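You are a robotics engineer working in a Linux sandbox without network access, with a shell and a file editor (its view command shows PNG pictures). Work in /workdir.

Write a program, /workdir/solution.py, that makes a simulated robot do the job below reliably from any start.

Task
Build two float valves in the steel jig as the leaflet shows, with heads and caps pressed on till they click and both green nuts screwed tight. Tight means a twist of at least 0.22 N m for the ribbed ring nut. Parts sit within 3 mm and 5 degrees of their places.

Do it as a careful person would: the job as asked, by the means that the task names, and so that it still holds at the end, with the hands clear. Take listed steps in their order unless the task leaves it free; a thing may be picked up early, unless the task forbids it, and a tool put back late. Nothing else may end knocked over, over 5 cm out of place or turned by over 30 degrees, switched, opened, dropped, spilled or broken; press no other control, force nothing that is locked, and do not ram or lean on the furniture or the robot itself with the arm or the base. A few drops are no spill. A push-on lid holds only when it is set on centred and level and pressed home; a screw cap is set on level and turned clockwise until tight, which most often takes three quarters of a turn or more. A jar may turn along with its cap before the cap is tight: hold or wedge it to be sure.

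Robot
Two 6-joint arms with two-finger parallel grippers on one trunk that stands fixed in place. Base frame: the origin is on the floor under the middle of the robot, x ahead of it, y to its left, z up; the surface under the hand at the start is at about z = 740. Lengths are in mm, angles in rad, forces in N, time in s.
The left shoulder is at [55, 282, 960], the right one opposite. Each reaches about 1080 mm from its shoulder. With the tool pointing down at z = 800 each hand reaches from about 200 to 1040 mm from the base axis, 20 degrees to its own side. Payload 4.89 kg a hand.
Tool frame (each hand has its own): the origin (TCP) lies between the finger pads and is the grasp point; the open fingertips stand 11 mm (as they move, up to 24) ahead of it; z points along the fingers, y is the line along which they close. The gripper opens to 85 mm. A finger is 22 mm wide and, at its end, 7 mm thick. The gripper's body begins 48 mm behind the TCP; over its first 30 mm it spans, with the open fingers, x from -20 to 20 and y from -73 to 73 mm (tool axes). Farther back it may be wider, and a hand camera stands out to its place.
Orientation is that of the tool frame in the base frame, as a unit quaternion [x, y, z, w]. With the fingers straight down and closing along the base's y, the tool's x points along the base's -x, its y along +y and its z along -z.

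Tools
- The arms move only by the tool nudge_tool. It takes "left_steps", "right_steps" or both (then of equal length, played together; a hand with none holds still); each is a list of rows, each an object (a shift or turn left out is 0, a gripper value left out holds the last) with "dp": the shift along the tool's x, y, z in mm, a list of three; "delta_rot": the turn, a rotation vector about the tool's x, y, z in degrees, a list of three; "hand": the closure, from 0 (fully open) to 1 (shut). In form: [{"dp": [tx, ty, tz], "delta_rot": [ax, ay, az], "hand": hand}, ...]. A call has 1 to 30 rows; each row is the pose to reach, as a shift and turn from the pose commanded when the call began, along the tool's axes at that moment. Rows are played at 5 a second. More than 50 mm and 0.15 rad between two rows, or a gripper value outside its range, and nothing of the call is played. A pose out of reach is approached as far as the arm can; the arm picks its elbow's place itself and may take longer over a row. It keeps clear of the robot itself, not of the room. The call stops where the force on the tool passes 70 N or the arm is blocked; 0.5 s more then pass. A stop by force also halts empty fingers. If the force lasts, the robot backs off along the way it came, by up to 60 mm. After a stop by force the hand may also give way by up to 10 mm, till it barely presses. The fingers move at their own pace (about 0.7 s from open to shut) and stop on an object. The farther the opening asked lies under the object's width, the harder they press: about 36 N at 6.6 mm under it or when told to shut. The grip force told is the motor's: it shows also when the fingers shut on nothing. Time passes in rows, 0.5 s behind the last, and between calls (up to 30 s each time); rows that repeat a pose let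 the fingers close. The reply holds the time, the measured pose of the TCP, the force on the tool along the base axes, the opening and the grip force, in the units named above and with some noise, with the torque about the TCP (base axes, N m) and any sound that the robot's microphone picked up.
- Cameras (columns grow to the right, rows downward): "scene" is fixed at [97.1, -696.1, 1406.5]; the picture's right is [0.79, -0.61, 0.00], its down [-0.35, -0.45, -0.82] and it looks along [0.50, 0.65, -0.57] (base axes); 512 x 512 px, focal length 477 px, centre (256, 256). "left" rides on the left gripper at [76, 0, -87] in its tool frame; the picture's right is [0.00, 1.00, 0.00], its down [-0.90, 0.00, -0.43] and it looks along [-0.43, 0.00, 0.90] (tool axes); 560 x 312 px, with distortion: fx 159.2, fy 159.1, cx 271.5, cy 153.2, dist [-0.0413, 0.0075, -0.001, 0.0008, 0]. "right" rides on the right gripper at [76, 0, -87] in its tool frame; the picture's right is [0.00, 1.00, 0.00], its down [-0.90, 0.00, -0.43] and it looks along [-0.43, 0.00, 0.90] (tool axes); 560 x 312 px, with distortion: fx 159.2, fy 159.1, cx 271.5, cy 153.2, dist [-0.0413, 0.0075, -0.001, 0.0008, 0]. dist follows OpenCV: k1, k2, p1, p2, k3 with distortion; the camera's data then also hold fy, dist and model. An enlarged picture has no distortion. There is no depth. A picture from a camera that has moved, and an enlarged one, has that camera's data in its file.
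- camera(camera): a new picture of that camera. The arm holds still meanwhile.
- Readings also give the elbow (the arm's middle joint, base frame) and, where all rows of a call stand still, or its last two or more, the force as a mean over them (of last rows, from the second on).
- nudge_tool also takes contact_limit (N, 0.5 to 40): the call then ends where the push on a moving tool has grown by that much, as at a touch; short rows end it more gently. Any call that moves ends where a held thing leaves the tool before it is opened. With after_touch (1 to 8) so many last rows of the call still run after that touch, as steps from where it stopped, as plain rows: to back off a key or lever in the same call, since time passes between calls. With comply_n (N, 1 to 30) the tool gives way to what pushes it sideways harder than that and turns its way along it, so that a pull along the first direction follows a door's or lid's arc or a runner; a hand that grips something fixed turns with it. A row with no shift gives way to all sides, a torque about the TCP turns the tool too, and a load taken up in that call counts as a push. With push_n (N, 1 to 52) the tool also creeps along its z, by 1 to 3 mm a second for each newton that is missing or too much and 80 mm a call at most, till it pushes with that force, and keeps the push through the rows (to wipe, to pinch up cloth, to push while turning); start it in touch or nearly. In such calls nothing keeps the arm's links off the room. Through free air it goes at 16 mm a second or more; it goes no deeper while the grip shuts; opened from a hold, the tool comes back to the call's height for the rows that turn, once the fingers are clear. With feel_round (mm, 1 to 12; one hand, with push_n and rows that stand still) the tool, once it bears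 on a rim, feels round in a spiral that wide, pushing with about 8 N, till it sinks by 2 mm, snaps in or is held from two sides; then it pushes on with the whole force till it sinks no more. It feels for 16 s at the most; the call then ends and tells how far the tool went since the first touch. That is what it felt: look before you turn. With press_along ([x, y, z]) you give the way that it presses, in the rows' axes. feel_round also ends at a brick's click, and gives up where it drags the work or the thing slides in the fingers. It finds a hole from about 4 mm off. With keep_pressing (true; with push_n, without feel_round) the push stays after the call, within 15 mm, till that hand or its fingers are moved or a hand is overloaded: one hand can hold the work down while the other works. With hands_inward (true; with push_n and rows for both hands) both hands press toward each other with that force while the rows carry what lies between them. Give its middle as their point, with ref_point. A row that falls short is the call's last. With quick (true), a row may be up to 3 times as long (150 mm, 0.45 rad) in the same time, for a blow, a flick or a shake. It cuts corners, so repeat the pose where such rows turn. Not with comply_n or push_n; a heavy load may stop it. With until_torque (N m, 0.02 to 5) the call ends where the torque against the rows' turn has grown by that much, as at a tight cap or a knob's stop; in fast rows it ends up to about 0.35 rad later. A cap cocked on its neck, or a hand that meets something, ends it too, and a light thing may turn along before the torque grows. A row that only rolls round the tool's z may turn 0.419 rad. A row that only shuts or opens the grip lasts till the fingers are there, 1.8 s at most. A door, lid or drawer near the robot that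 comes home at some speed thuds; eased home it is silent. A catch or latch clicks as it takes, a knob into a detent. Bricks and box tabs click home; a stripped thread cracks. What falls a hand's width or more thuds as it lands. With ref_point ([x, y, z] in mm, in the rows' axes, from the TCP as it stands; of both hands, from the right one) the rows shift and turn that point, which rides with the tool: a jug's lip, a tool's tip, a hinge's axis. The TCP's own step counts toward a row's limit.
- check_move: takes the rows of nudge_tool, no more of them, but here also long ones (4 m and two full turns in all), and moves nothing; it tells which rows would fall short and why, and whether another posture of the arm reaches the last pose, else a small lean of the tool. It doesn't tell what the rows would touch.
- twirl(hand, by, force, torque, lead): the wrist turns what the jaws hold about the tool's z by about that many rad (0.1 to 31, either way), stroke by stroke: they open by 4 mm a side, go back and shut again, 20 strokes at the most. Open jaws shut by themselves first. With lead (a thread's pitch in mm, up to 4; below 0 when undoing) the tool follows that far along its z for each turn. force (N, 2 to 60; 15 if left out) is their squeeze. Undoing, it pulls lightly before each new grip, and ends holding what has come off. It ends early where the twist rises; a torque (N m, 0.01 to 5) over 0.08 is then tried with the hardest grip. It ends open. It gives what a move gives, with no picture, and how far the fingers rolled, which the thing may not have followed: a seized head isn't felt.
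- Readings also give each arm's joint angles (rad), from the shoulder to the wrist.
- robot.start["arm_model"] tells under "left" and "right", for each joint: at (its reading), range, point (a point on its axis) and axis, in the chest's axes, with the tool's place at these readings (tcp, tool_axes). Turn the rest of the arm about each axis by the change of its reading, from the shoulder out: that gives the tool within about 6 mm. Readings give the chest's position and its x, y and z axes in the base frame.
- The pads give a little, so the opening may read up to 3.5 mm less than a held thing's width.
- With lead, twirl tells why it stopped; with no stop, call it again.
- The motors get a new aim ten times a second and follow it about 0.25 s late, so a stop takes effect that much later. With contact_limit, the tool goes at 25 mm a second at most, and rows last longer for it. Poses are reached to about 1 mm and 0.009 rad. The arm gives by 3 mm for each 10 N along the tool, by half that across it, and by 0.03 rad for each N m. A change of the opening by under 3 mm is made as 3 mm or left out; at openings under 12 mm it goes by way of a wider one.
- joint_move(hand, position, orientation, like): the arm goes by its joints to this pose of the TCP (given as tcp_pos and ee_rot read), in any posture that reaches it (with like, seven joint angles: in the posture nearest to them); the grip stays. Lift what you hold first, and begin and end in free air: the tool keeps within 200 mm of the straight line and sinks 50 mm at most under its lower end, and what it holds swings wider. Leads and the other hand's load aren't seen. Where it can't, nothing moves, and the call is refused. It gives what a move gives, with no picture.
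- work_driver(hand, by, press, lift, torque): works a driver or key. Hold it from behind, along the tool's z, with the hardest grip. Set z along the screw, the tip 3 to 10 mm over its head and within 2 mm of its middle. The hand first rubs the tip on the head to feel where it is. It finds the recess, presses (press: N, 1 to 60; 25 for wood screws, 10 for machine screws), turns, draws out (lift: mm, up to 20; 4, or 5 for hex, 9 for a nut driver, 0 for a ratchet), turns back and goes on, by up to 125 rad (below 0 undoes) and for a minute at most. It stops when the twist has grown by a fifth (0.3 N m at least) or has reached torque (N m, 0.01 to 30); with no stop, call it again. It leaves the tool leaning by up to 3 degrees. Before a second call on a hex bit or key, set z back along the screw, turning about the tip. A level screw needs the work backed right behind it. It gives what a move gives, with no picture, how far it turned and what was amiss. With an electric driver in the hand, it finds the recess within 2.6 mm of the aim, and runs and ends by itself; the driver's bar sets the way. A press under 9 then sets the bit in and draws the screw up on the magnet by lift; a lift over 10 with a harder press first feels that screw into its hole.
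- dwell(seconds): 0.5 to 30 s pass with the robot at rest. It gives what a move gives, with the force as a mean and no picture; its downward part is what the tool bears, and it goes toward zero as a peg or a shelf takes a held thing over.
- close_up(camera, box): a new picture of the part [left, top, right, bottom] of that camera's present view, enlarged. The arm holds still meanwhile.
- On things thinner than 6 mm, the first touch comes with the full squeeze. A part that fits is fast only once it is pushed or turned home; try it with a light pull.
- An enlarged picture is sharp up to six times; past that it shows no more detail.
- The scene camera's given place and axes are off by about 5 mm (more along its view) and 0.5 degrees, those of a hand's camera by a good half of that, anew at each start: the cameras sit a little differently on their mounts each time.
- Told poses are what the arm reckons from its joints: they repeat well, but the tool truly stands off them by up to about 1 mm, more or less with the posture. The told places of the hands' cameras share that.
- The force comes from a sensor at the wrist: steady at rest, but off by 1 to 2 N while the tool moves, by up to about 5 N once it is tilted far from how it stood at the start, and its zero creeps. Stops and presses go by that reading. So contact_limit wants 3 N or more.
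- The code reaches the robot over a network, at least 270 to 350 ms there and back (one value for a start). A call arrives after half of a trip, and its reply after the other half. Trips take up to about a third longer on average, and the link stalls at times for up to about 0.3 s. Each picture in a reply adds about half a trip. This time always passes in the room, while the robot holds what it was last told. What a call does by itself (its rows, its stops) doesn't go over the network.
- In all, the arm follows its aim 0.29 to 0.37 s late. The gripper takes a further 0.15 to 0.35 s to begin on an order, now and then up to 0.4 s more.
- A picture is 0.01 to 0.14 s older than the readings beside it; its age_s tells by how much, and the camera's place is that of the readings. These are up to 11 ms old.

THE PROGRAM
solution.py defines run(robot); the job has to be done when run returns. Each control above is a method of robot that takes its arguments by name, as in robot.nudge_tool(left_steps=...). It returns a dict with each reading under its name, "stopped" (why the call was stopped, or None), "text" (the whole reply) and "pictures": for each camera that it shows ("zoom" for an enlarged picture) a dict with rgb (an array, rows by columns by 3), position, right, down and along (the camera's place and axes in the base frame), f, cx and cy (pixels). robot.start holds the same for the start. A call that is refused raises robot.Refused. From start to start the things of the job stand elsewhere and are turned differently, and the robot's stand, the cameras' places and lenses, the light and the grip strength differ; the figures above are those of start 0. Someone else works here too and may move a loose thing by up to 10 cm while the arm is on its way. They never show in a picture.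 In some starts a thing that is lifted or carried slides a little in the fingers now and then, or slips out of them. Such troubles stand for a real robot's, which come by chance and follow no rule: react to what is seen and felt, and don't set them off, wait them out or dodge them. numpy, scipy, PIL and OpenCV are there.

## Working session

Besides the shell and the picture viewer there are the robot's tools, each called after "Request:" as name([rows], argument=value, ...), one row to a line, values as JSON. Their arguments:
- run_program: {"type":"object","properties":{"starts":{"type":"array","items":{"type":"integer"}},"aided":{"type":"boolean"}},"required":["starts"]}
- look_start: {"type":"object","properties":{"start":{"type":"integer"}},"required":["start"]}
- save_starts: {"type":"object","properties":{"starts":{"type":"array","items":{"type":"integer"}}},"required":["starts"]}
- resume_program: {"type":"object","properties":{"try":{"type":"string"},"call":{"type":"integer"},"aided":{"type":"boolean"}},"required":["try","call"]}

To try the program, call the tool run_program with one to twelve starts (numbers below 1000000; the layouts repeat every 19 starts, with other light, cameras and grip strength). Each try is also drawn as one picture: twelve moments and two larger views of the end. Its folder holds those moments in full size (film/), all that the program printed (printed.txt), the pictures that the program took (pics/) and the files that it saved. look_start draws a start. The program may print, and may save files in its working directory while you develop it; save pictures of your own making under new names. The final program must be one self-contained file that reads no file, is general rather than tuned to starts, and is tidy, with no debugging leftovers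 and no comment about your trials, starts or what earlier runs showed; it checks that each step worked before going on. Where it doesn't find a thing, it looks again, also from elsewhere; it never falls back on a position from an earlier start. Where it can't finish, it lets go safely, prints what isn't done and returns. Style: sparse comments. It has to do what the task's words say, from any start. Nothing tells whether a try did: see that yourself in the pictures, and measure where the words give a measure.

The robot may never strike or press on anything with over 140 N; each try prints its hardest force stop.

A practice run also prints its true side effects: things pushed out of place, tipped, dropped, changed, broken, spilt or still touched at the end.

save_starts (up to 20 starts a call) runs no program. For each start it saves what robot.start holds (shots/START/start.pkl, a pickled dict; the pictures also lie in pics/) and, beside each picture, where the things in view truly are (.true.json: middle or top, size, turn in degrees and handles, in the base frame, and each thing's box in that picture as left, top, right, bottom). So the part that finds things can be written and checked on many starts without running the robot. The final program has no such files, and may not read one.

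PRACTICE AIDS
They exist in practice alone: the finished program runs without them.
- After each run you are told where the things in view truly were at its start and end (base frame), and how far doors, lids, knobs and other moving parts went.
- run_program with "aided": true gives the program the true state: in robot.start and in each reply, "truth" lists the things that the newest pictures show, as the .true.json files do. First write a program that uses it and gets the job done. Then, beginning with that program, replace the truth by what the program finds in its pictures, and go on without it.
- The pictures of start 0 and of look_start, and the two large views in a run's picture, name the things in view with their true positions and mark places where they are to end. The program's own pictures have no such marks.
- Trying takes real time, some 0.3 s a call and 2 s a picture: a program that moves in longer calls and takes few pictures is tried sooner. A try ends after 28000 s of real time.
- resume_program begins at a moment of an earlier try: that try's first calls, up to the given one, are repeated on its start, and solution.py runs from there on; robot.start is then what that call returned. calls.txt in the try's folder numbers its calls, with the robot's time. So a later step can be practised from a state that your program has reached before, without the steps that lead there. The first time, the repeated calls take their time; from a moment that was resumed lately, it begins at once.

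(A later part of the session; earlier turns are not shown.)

View /tmp/a.png

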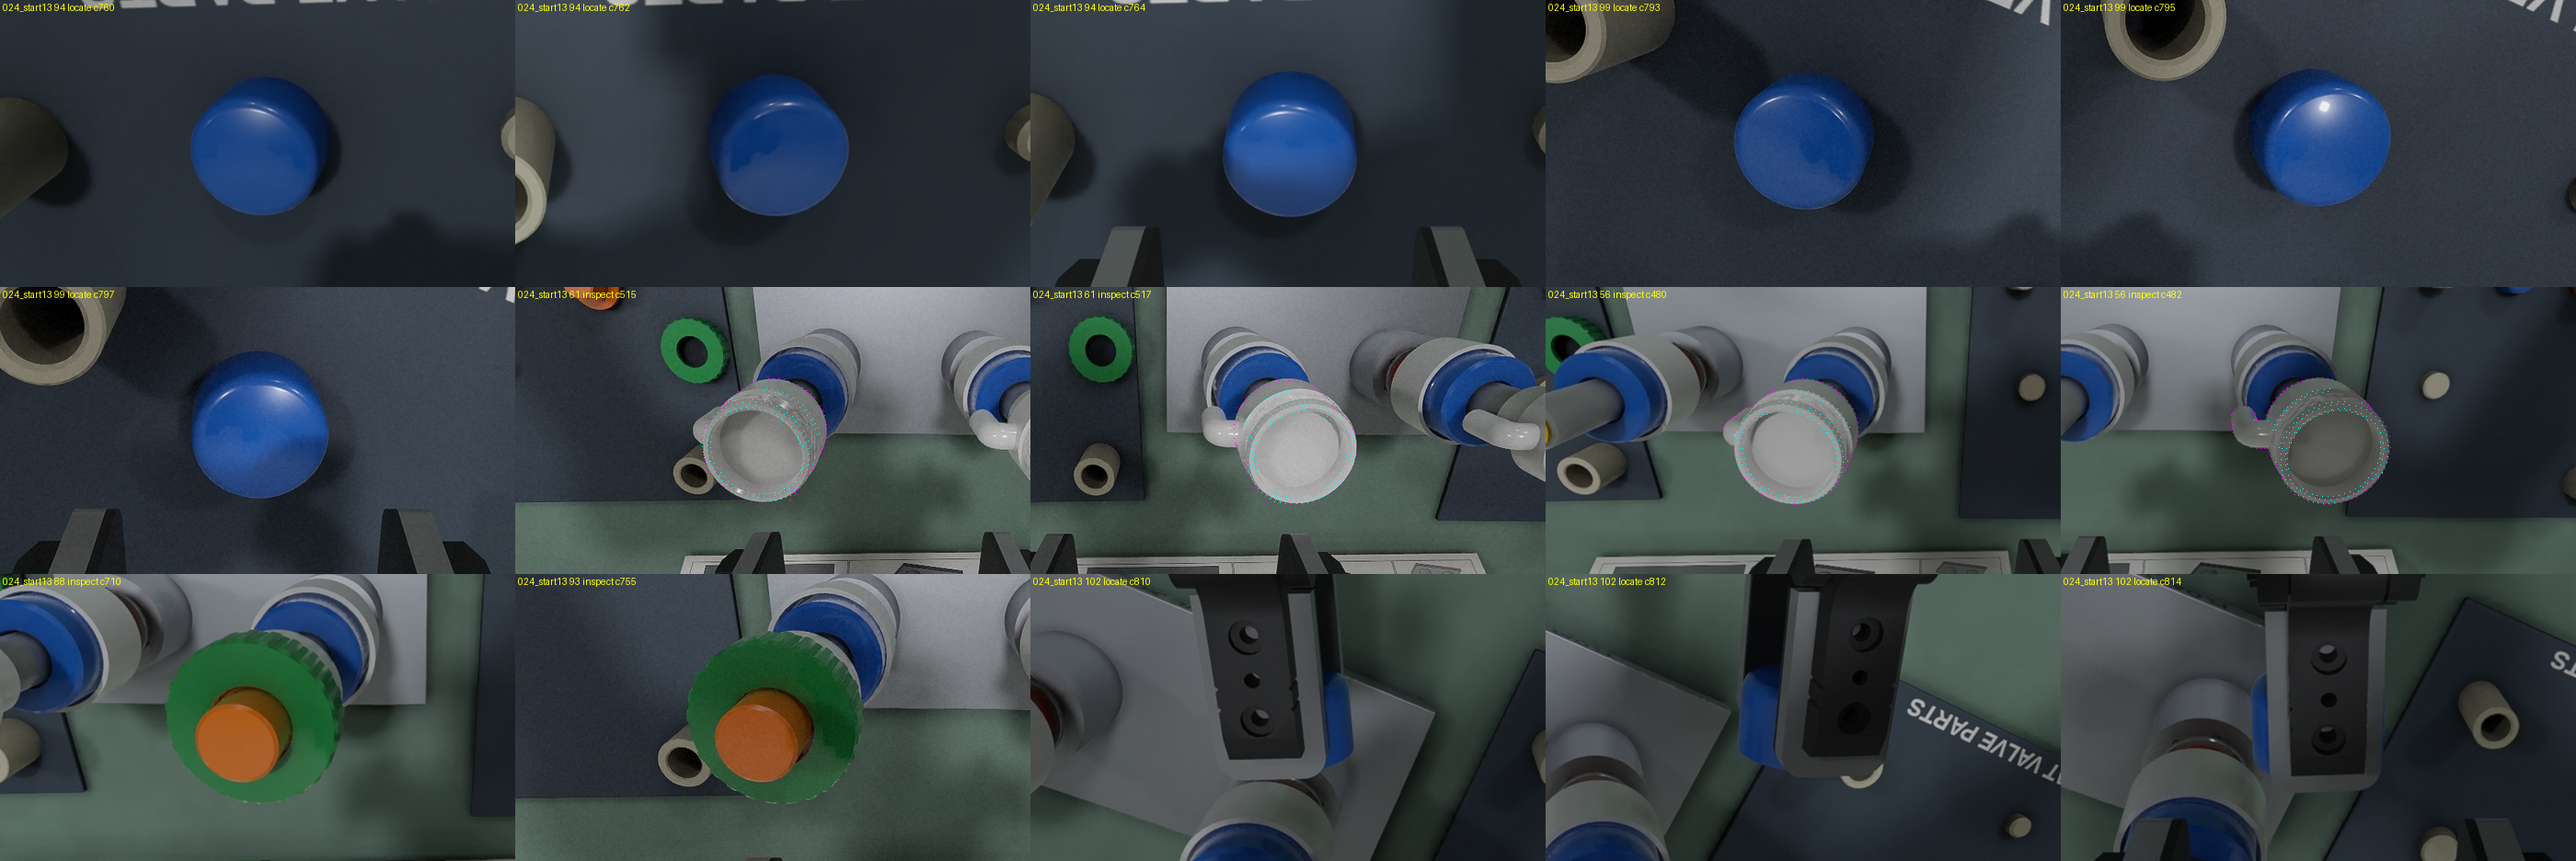

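```bash
cd /workdir && wc -l src/* dev/*.py && ls runs | tail -5
```

```text
   126 src/10_base.py
   219 src/15_shapes.py
    87 src/20_view.py
   172 src/25_fit.py
   276 src/30_find.py
   204 src/40_hand.py
   150 src/50_plan.py
   158 src/55_bench.py
   349 src/60_job.py
    54 dev/base0.py
     9 dev/build.py
    81 dev/devlog.py
    54 dev/dry.py
    25 dev/kin.py
   107 dev/lib.py
    11 dev/mlog.py
    14 dev/mont.py
    50 dev/p_geo.py
    86 dev/p_mech.py
    25 dev/p_survey.py
    16 dev/p_t.py
    19 dev/run.py
    21 dev/t_find.py
    15 dev/t_findall.py
  2328 total
023_start35
023_start36
023_start37
024_start13
024_start17
```

```bash
cd /workdir && cat src/10_base.py src/15_shapes.py src/20_view.py
```

```text
"""Builds two float valves in the steel jig, as the leaflet shows."""
from collections import namedtuple
from functools import cached_property, lru_cache
from itertools import product

import cv2
import numpy as np
from scipy.spatial import cKDTree
from scipy.spatial.transform import Rotation

X, Y, Z = np.eye(3)
DOWN = np.diag([-1.0, 1.0, -1.0])
TABLE, MAT, PLATE_TOP, JIG_TOP = 740.0, 746.0, 750.0, 800.0
norm = np.linalg.norm

# Hue and its tolerance, then where saturation and brightness fade in and out.
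COLOURS = {
    "red": (-1, 7, (0.22, 0.38, 2, 3), (0.1, 0.2, 8, 9)),
    "orange": (22, 8, (0.24, 0.38, 2, 3), (0.2, 0.35, 8, 9)),
    "yellow": (46, 8, (0.4, 0.55, 2, 3), (0.2, 0.35, 8, 9)),
    "green": (135, 20, (0.28, 0.42, 2, 3), (0.1, 0.2, 8, 9)),
    "blue": (218, 14, (0.38, 0.55, 2, 3), (0.1, 0.2, 8, 9)),
    "beige": (45, 18, (0.08, 0.13, 0.42, 0.55), (0.2, 0.35, 8, 9)),
    "pale": (0, 180, (-2, -1, 0.08, 0.135), (0.3, 0.45, 8, 9)),
    "black": (0, 180, (-2, -1, 0.13, 0.24), (-2, -1, 0.25, 0.38)),
}


class Trouble(Exception):
    """A step went wrong and may be tried again."""


class OutOfReach(Trouble):
    """A move was not begun, as there is no way for it."""


class Lost(Trouble):
    """Things near a place are not where they were thought to be."""

    def __init__(self, why, place):
        super().__init__(why)
        self.place = place


def unit(v):
    v = np.asarray(v, float)
    return v / np.maximum(norm(v, axis=-1, keepdims=True), 1e-9)


def dot(a, b):
    return np.einsum("...i,...i", a, b)


def turn(axis, degrees):
    return cv2.Rodrigues(unit(axis) * np.radians(degrees))[0]


def spin(vector):
    return cv2.Rodrigues(np.asarray(vector, float))[0]


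def rotvec(R):
    return Rotation.from_matrix(R).as_rotvec()


def angle(a, b):
    return np.degrees(np.arctan2(norm(np.cross(a, b)), np.dot(a, b)))


def swing(a, b):
    """The smallest rotation that takes direction a to b."""
    axis = np.cross(a, b)
    if norm(axis) < 1e-6:
        axis = np.cross(a, X if abs(a[0]) < 0.9 else Y)
    return turn(axis, angle(a, b))


def down(yaw):
    """The tool pointing down; at yaw 0 its camera is on the robot's side."""
    return turn(Z, yaw) @ DOWN


def heading(v):
    return np.degrees(np.arctan2(v[1], v[0]))


def wrap(degrees, period=360):
    return (degrees + period / 2) % period - period / 2


def ramp(x, low, high):
    return np.clip((x - low) / (high - low), 0, 1)


class Pose:
    def __init__(self, p, R=np.eye(3)):
        self.p, self.R = np.array(p, float), np.array(R, float)

    def __matmul__(self, other):
        if isinstance(other, Pose):
            return Pose(self.p + self.R @ other.p, self.R @ other.R)
        return np.asarray(other, float) @ self.R.T + self.p

    def back(self, by):
        return Pose(self.p - by * self.axis, self.R)

    def inv(self):
        return Pose(-self.R.T @ self.p, self.R.T)

    def shifted(self, by):
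        return Pose(self.p + by, self.R)

    def turned(self, R, about):
        return Pose(about + R @ (self.p - about), R @ self.R)

    @property
    def axis(self):
        return self.R[:, 2]


MOUNT = Pose([76, 0, -87], turn(Y, -25.44) @ turn(Z, 90))


def tip_ahead(opening):
    """How far the fingertips stand ahead of the TCP."""
    return 11 + 0.93 * (np.sqrt(57.1 ** 2 - (opening / 2 - 5) ** 2) - 43)


def circle(count):
    around = (np.arange(count) + 0.5) * 2 * np.pi / count
    return np.c_[np.cos(around), np.sin(around), np.zeros(count)]


def line(a, b, step):
    count = max(1, int(norm(np.subtract(b, a)) / step + 0.5))
    return a + np.outer((np.arange(count) + 0.5) / count, np.subtract(b, a))


def edge_rows(points, tangents, outward, play):
    """Rows of: place, direction, the way out of the body (zero on a crease), likely error."""
    rows = np.zeros((len(points), 10))
    rows[:, :3], rows[:, 3:6], rows[:, 6:9], rows[:, 9] = points, tangents, outward, play
    return rows


class Turned:
    """A body of revolution, from the corners (radius, height, chamfer) of its section."""
    CELL = 0.2

    def __init__(self, name, colour, corners, lines=(), vague=(0, 0)):
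        self.name, self.colour, self.lines, self.vague = name, colour, lines, vague
        plain, section = np.array([corner[:2] for corner in corners], float), []
        for i, corner in enumerate(corners):
            ways = (plain[i - 1], plain[(i + 1) % len(plain)]) if corner[2:] else (plain[i],)
            section += [plain[i] + unit(way - plain[i]) * sum(corner[2:]) for way in ways]
        self.section = np.array(section)
        self.sides = np.roll(self.section, -1, 0) - self.section
        self.radius, self.height = self.section.max(0)
        self.middle = Z * self.height / 2
        self.size = np.hypot(self.radius, self.height / 2)

    @cached_property
    def field(self):
        r, z = np.meshgrid(np.arange(0, self.radius + 12, self.CELL), np.arange(-12, self.height + 12, self.CELL))
        at, gap, inside = np.dstack([r, z]), np.inf, False
        for a, side in zip(self.section, self.sides):
            if a[0] or side[0]:
                along = np.clip(dot(at - a, side) / dot(side, side), 0, 1)
                gap = np.minimum(gap, norm(at - a - along[..., None] * side, axis=-1))
                if side[1]:
                    crosses = (z > a[1]) != (z > a[1] + side[1])
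                    inside ^= crosses & (r < a[0] + side[0] * (z - a[1]) / side[1])
        return np.where(inside, -gap, gap).astype(np.float32)

    def distance(self, points):
        column = np.hypot(points[..., 0], points[..., 1]) / self.CELL
        row = (points[..., 2] + 12) / self.CELL
        i, j = np.clip(row, 0, len(self.field) - 1), np.minimum(column, self.field.shape[1] - 1)
        beyond = np.hypot(row - i, column - j) * self.CELL
        return self.field[(i + 0.5).astype(int), (j + 0.5).astype(int)] + beyond

    @cached_property
    def cloud(self):
        rings = [point for a, side in zip(self.section, self.sides) for point in [a, *line(a, a + side, 3)]]
        return np.vstack([circle(int(2 * r) + 1) * r + Z * z for r, z in rings])

    def edges(self, eye):
        normals = unit(self.sides[:, ::-1] * [1, -1])
        lengths = norm(self.sides, axis=1)
        rows = []
        for i, (r, z) in enumerate(self.section):
            if r > 0 and not self.vague[0] < z < self.vague[1]:
                out = circle(int(np.clip(3 * r, 16, 64)))
                points = out * r + Z * z
                before, after = (out * n[0] + Z * n[1] for n in (normals[i - 1], normals[i]))
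                a, b = dot(before, unit(eye - points)), dot(after, unit(eye - points))
                convex = dot(self.sides[i - 1], normals[i]) > 0
                rim = (a * b < 0) & convex
                play = 0.45 if min(lengths[i - 1], lengths[i]) < 2.5 else 0.25
                found = edge_rows(points, np.cross(Z, out), (before + after) * rim[:, None], np.where(rim, 0.12, play))
                rows.append(found[rim | (np.minimum(a, b) > 0.22)])
            n = normals[i]
            cosine = (n[0] * r + n[1] * (z - eye[2])) / (n[0] * np.hypot(*eye[:2]) + 1e-9)
            if lengths[i] > 2.5 and n[0] > 0.1 and abs(cosine) < 1:
                steps = line(self.section[i], self.section[i] + self.sides[i], 2.5)
                for sign in (1, -1):
                    out = turn(Z, heading(eye) + sign * np.degrees(np.arccos(cosine))) @ X
                    rows.append(edge_rows(steps[:, :1] * out + steps[:, 1:] * Z, n[0] * Z - n[1] * out,
                                          n[0] * out + n[1] * Z, 0.12))
        rows += [edge_rows(line(a, b, 2), unit(b - a), 0, 0.15) for a, b in self.lines]
        return np.vstack(rows)


class Head(Turned):
    """The valve's head: a turned body with a bent spout on its x side."""
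    BORE = 5.5
    PATH = np.array([[20, 0, 29], [25.5, 0, 28.6], [28.3, 0, 26.3], [29, 0, 23], [29, 0, 5.8]])

    def __init__(self, *section, **details):
        super().__init__(*section, **details)
        self.size += 8

    def distance(self, points):
        gap = np.inf
        for a, b in zip(self.PATH, self.PATH[1:]):
            along = np.clip(dot(points - a, b - a) / dot(b - a, b - a), 0, 1)
            gap = np.minimum(gap, norm(points - a - along[..., None] * (b - a), axis=-1))
        spout = np.maximum(gap - self.BORE, self.PATH[-1, 2] - points[..., 2])
        return np.minimum(super().distance(points), spout)

    @cached_property
    def cloud(self):
        rings = [centre + circle(12) @ swing(Z, unit(b - a)).T * self.BORE
                 for a, b in zip(self.PATH, self.PATH[1:]) for centre in [*line(a, b, 3), b]]
        return np.vstack([super().cloud, *rings])

    def edges(self, eye):
        rows = [super().edges(eye)]
        for a, b in zip(self.PATH, self.PATH[1:]):
            centres = line(a, b, 1.5)
            across = unit(np.cross(b - a, eye - centres))
            rows += [edge_rows(centres + out * self.BORE, unit(b - a), out, 0.15) for out in (across, -across)]
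        out = circle(20)
        end = self.PATH[-1] + out * self.BORE
        rim = dot(out, eye - end) * dot(-Z, eye - end) < 0
        return np.vstack(rows + [edge_rows(end, np.cross(Z, out), out - Z, 0.15)[rim]])


class Blocks:
    """A body made of boxes, each given by two corners."""

    def __init__(self, boxes):
        boxes = np.sort(np.array(boxes, float), axis=1)
        self.centres, self.halves = boxes.mean(1), (boxes[:, 1] - boxes[:, 0]) / 2
        low, high = boxes[:, 0].min(0), boxes[:, 1].max(0)
        self.middle, self.size = (low + high) / 2, norm(high - low) / 2

    def distance(self, points):
        gap = np.inf
        for centre, half in zip(self.centres, self.halves):
            x, y, z = (np.abs(points[..., k] - centre[k]) - half[k] for k in range(3))
            outside = np.sqrt(np.maximum(x, 0) ** 2 + np.maximum(y, 0) ** 2 + np.maximum(z, 0) ** 2)
            gap = np.minimum(gap, outside + np.minimum(np.maximum(np.maximum(x, y), z), 0))
        return gap

    @cached_property
    def cloud(self):
        points = []
        for centre, half in zip(self.centres, self.halves):
            grid = np.stack(np.meshgrid(*(np.linspace(-1, 1, int(h / 3) + 2) for h in half)), -1).reshape(-1, 3)
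            points.append(centre + half * grid[np.abs(grid).max(1) == 1])
        return np.vstack(points)


class Sheet(Blocks):
    """A board that stretches along x from the middle of its lower edge."""

    def __init__(self, colour, length, width, thickness):
        super().__init__([[(0, -width / 2, -thickness), (length, width / 2, 0)]])
        self.colour = colour
        self.corners = np.array([[0, -0.5, 0], [0, 0.5, 0], [1, 0.5, 0], [1, -0.5, 0]]) * [length, width, 0]

    def edges(self, eye):
        return np.vstack([edge_rows(line(a, b, 5), unit(b - a), np.cross(Z, unit(b - a)), 0.3)
                          for a, b in zip(self.corners, np.roll(self.corners, -1, 0))])


class Group:
    """Shapes that are fixed to each other, each at its pose."""

    def __init__(self, colour, *members):
        self.colour, self.members = colour, members
        self.cloud = np.vstack([pose @ shape.cloud for shape, pose in members])
        self.middle = (self.cloud.min(0) + self.cloud.max(0)) / 2
        self.size = norm(self.cloud - self.middle, axis=1).max()

    def distance(self, points):
        return np.min([shape.distance(pose.inv() @ points) for shape, pose in self.members], axis=0)

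    def edges(self, eye):
        rows = []
        for shape, pose in self.members:
            own = shape.edges(pose.inv() @ eye)
            rows.append(edge_rows(pose @ own[:, :3], own[:, 3:6] @ pose.R.T, own[:, 6:9] @ pose.R.T, own[:, 9]))
        return np.vstack(rows)


@lru_cache(maxsize=None)
def gripper(opening, whole=True):
    """The fingers at an opening in whole mm; with `whole`, also the palm, camera and wrist."""
    h, t = opening / 2, tip_ahead(opening)
    finger = [[(-11, h, t - 37.5), (11, h + 7, t)], [(-8, h + 7, t - 45), (8, h + 14.5, t - 6)],
              [(-14, h + 7, t - 56), (14, h + 24, t - 36)], [(-14, h + 7, t - 70), (14, h + 33, t - 45)]]
    body = []
    if whole:
        finger += [[(-19.5, h + 1, t - 62), (19.5, h + 16, t - 40)], [(-20, 0, -100), (20, min(h + 42, 73), -48)]]
        body = [[(-38, -38, -170), (38, 38, -88)], [(30, -14, -120), (101, 14, -82)]]
    return Blocks(finger + [np.array(box) * [1, -1, 1] for box in finger] + body)


def polygon(radius, z, count):
    corners = circle(count) @ turn(Z, 180 / count).T * radius + Z * z
    return list(zip(corners, np.roll(corners, 1, 0)))


TUBE = Turned("tube", "pale", [(8, 0), (10.4, 0, 1), (10.4, 36), (16.2, 36), (16.2, 46), (20, 46), (20, 49, 0.6),
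                               (11, 49), (11, 170), (8, 170)], vague=(30, 45))
COLLAR = Turned("collar", "red", [(11.75, 0, 1), (16.9, 0, 1), (16.9, 24, 1), (11.75, 24, 1)])
GUARD = Turned("guard", "pale", [(11.75, 0, 1), (28.5, 0, 1.8), (28.5, 36), (26.3, 36), (26.3, 3.5), (11.75, 3.5)])
FLOAT = Turned("float", "blue", [(12.25, 0, 1), (24.3, 0, 2), (24.3, 50, 2), (12.25, 50)])
FILTER = Turned("filter", "yellow", [(0, 0), (6.6, 0, 2), (6.6, 32), (9, 32), (9, 34), (6.2, 34), (6.2, 44, 0.7), (0, 44)])
HEAD = Head("head", "pale", [(11.3, 0, 1.2), (14.9, 0), (14.9, 15.4), (21, 19.4), (21, 37.7), (20, 37.7), (20, 52, 0.8),
                              (16.7, 52, 0.8), (16.7, 43), (0, 43), (0, 31), (11.3, 31)], vague=(38, 44))
DIAPHRAGM = Turned("diaphragm", "black", [(0, 0), (15.9, 0), (15.9, 4), (6, 4), (6, 13.7), (0, 13.7)], polygon(1.85, 14, 8))
INSERT = Turned("insert", "orange", [(7, 0, 1), (16, 0, 1), (16, 5), (18.5, 5), (18.5, 8), (11, 8), (11, 27, 0.8),
                                     (0, 27), (0, 12), (7, 12)])
NUT = Turned("nut", "green", [(20.5, 0), (24.7, 0), (24.7, 16, 0.8), (12, 16), (12, 13), (20.5, 13)])
CAP = Turned("cap", "blue", [(11.2, 0, 1), (14.4, 0), (14.4, 16, 2), (0, 16), (0, 13), (11.2, 13)])
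SOCKET = Turned("socket", "pale", [(0, 0), (27, 0), (27, 52), (0, 52)], polygon(20.25, 52.01, 6), vague=(-1, 1))
SOCKETS = Group("pale", (SOCKET, Pose([0, 60, -52])), (SOCKET, Pose([0, -60, -52])))
PLATE = Sheet("pale", 120, 230, 10)
LEAFLET = Sheet("pale", 297, 420, 4)
HOLDERS = [Turned("holder", "beige", [(bore, 0), (r, 0), (r, h), (bore, h)])
           for bore, r, h in ((11.2, 17, 38), (7, 11, 34), (0, 12, 6), (0, 10, 10), (0, 6.5, 6))]
PARTS = TUBE, COLLAR, GUARD, FLOAT, FILTER, HEAD, DIAPHRAGM, INSERT, NUT, CAP


class View:
    """An enlarged picture of a hand's camera."""

    def __init__(self, picture, hand):
        self.hand, self.opening = hand, hand.opening
        self.rgb = np.asarray(picture["rgb"])
        self.size = np.array(self.rgb.shape[1::-1])
        self.f, self.centre = picture["f"], np.array([picture["cx"], picture["cy"]]) - 0.5
        axes = np.array([picture["right"], picture["down"], picture["along"]]).T
        self.tool = Pose(picture["position"] + hand.shift, Rotation.from_matrix(axes).as_matrix()) @ MOUNT.inv()
        note_view(self, picture)
        self.shares = {}

    @property
    def camera(self):
        return self.tool @ self.hand.mount

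    def project(self, points):
        local = self.camera.inv() @ points
        return self.f * local[..., :2] / np.maximum(local[..., 2:], 1) + self.centre

    def shows(self, points, margin=2):
        pixels = self.project(points)
        return ((pixels > margin) & (pixels < self.size - 1 - margin)).all(-1)

    def footprint(self, z):
        """Where the picture's corners lie on a level plane."""
        camera = self.camera
        rays = np.c_[(np.array([[0, 0], [0, 1], [1, 0], [1, 1]]) * self.size - self.centre) / self.f, np.ones(4)] @ camera.R.T
        return camera.p[:2] + rays[:, :2] * (camera.p[2] - z) / np.maximum(-rays[:, 2:], 0.01)

    def flatten(self, image, origin, step, size, **options):
        """The picture laid onto a level grid that begins at `origin`."""
        back = self.camera.inv()
        lens = np.array([[self.f, 0, self.centre[0]], [0, self.f, self.centre[1]], [0, 0, 1]])
        H = lens @ np.c_[back.R[:, :2] * step, back @ origin]
        return cv2.warpPerspective(image, H, tuple(size), flags=cv2.INTER_LINEAR | cv2.WARP_INVERSE_MAP, **options)

    def covered(self, things):
        """1 at the pixels that show one of these convex things."""
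        mask = np.zeros(self.size[::-1], np.float32)
        for thing in things:
            ahead = thing.cloud[(self.camera.inv() @ thing.cloud)[:, 2] > 20]
            if len(ahead):
                cv2.fillConvexPoly(mask, cv2.convexHull(self.project(ahead).round().astype(np.int32)), 1)
        return cv2.dilate(mask, np.ones((5, 5)))

    @cached_property
    def balanced(self):
        return cv2.GaussianBlur((self.rgb * self.hand.balance).astype(np.float32), (0, 0), 0.7)

    @cached_property
    def hsv(self):
        return cv2.split(cv2.cvtColor(cv2.GaussianBlur(self.balanced, (0, 0), 0.7), cv2.COLOR_RGB2HSV))

    @cached_property
    def tones(self):
        """Lightness and two colour axes, in which equal steps are about equally plain."""
        r, g, b = cv2.split(np.log(self.balanced + 0.25))
        return cv2.merge([(r + g + b) / 3, 1.5 * (r - g), 1.2 * ((r + g) / 2 - b)])

    def share(self, colour):
        """How well each pixel fits a colour, from 0 to 1."""
        if colour not in self.shares:
            hue, saturation, value = self.hsv
            middle, width, saturations, values = COLOURS[colour]
            fits = ramp(np.abs(wrap(hue - middle)), width + 6, width)
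            for x, (a, b, c, d) in ((saturation, saturations), (value, values)):
                fits = fits * ramp(x, a, b) * ramp(x, d, c)
            self.shares[colour] = fits.astype(np.float32)
        return self.shares[colour]

    def white_balance(self):
        """Gains that make the brightest greys neutral and the bench top's green 1."""
        pixels = cv2.GaussianBlur(self.rgb.astype(np.float32), (0, 0), 1.5).reshape(-1, 3)
        greys = pixels[np.ptp(pixels, axis=1) < 0.2 * pixels.max(1)]
        white = greys[greys.sum(1) > np.percentile(greys.sum(1), 95)].mean(0)
        r, g, b = (pixels / white).T
        return 1 / white / np.median(g[(g > 1.06 * r) & (g > 1.04 * b)])


def sample(image, pixels):
    flat = pixels.reshape(-1, pixels.shape[-2], 2).astype(np.float32)
    found = cv2.remap(image, flat, None, cv2.INTER_LINEAR, borderMode=cv2.BORDER_REPLICATE)
    return found.reshape(pixels.shape[:-1] + image.shape[2:])
```

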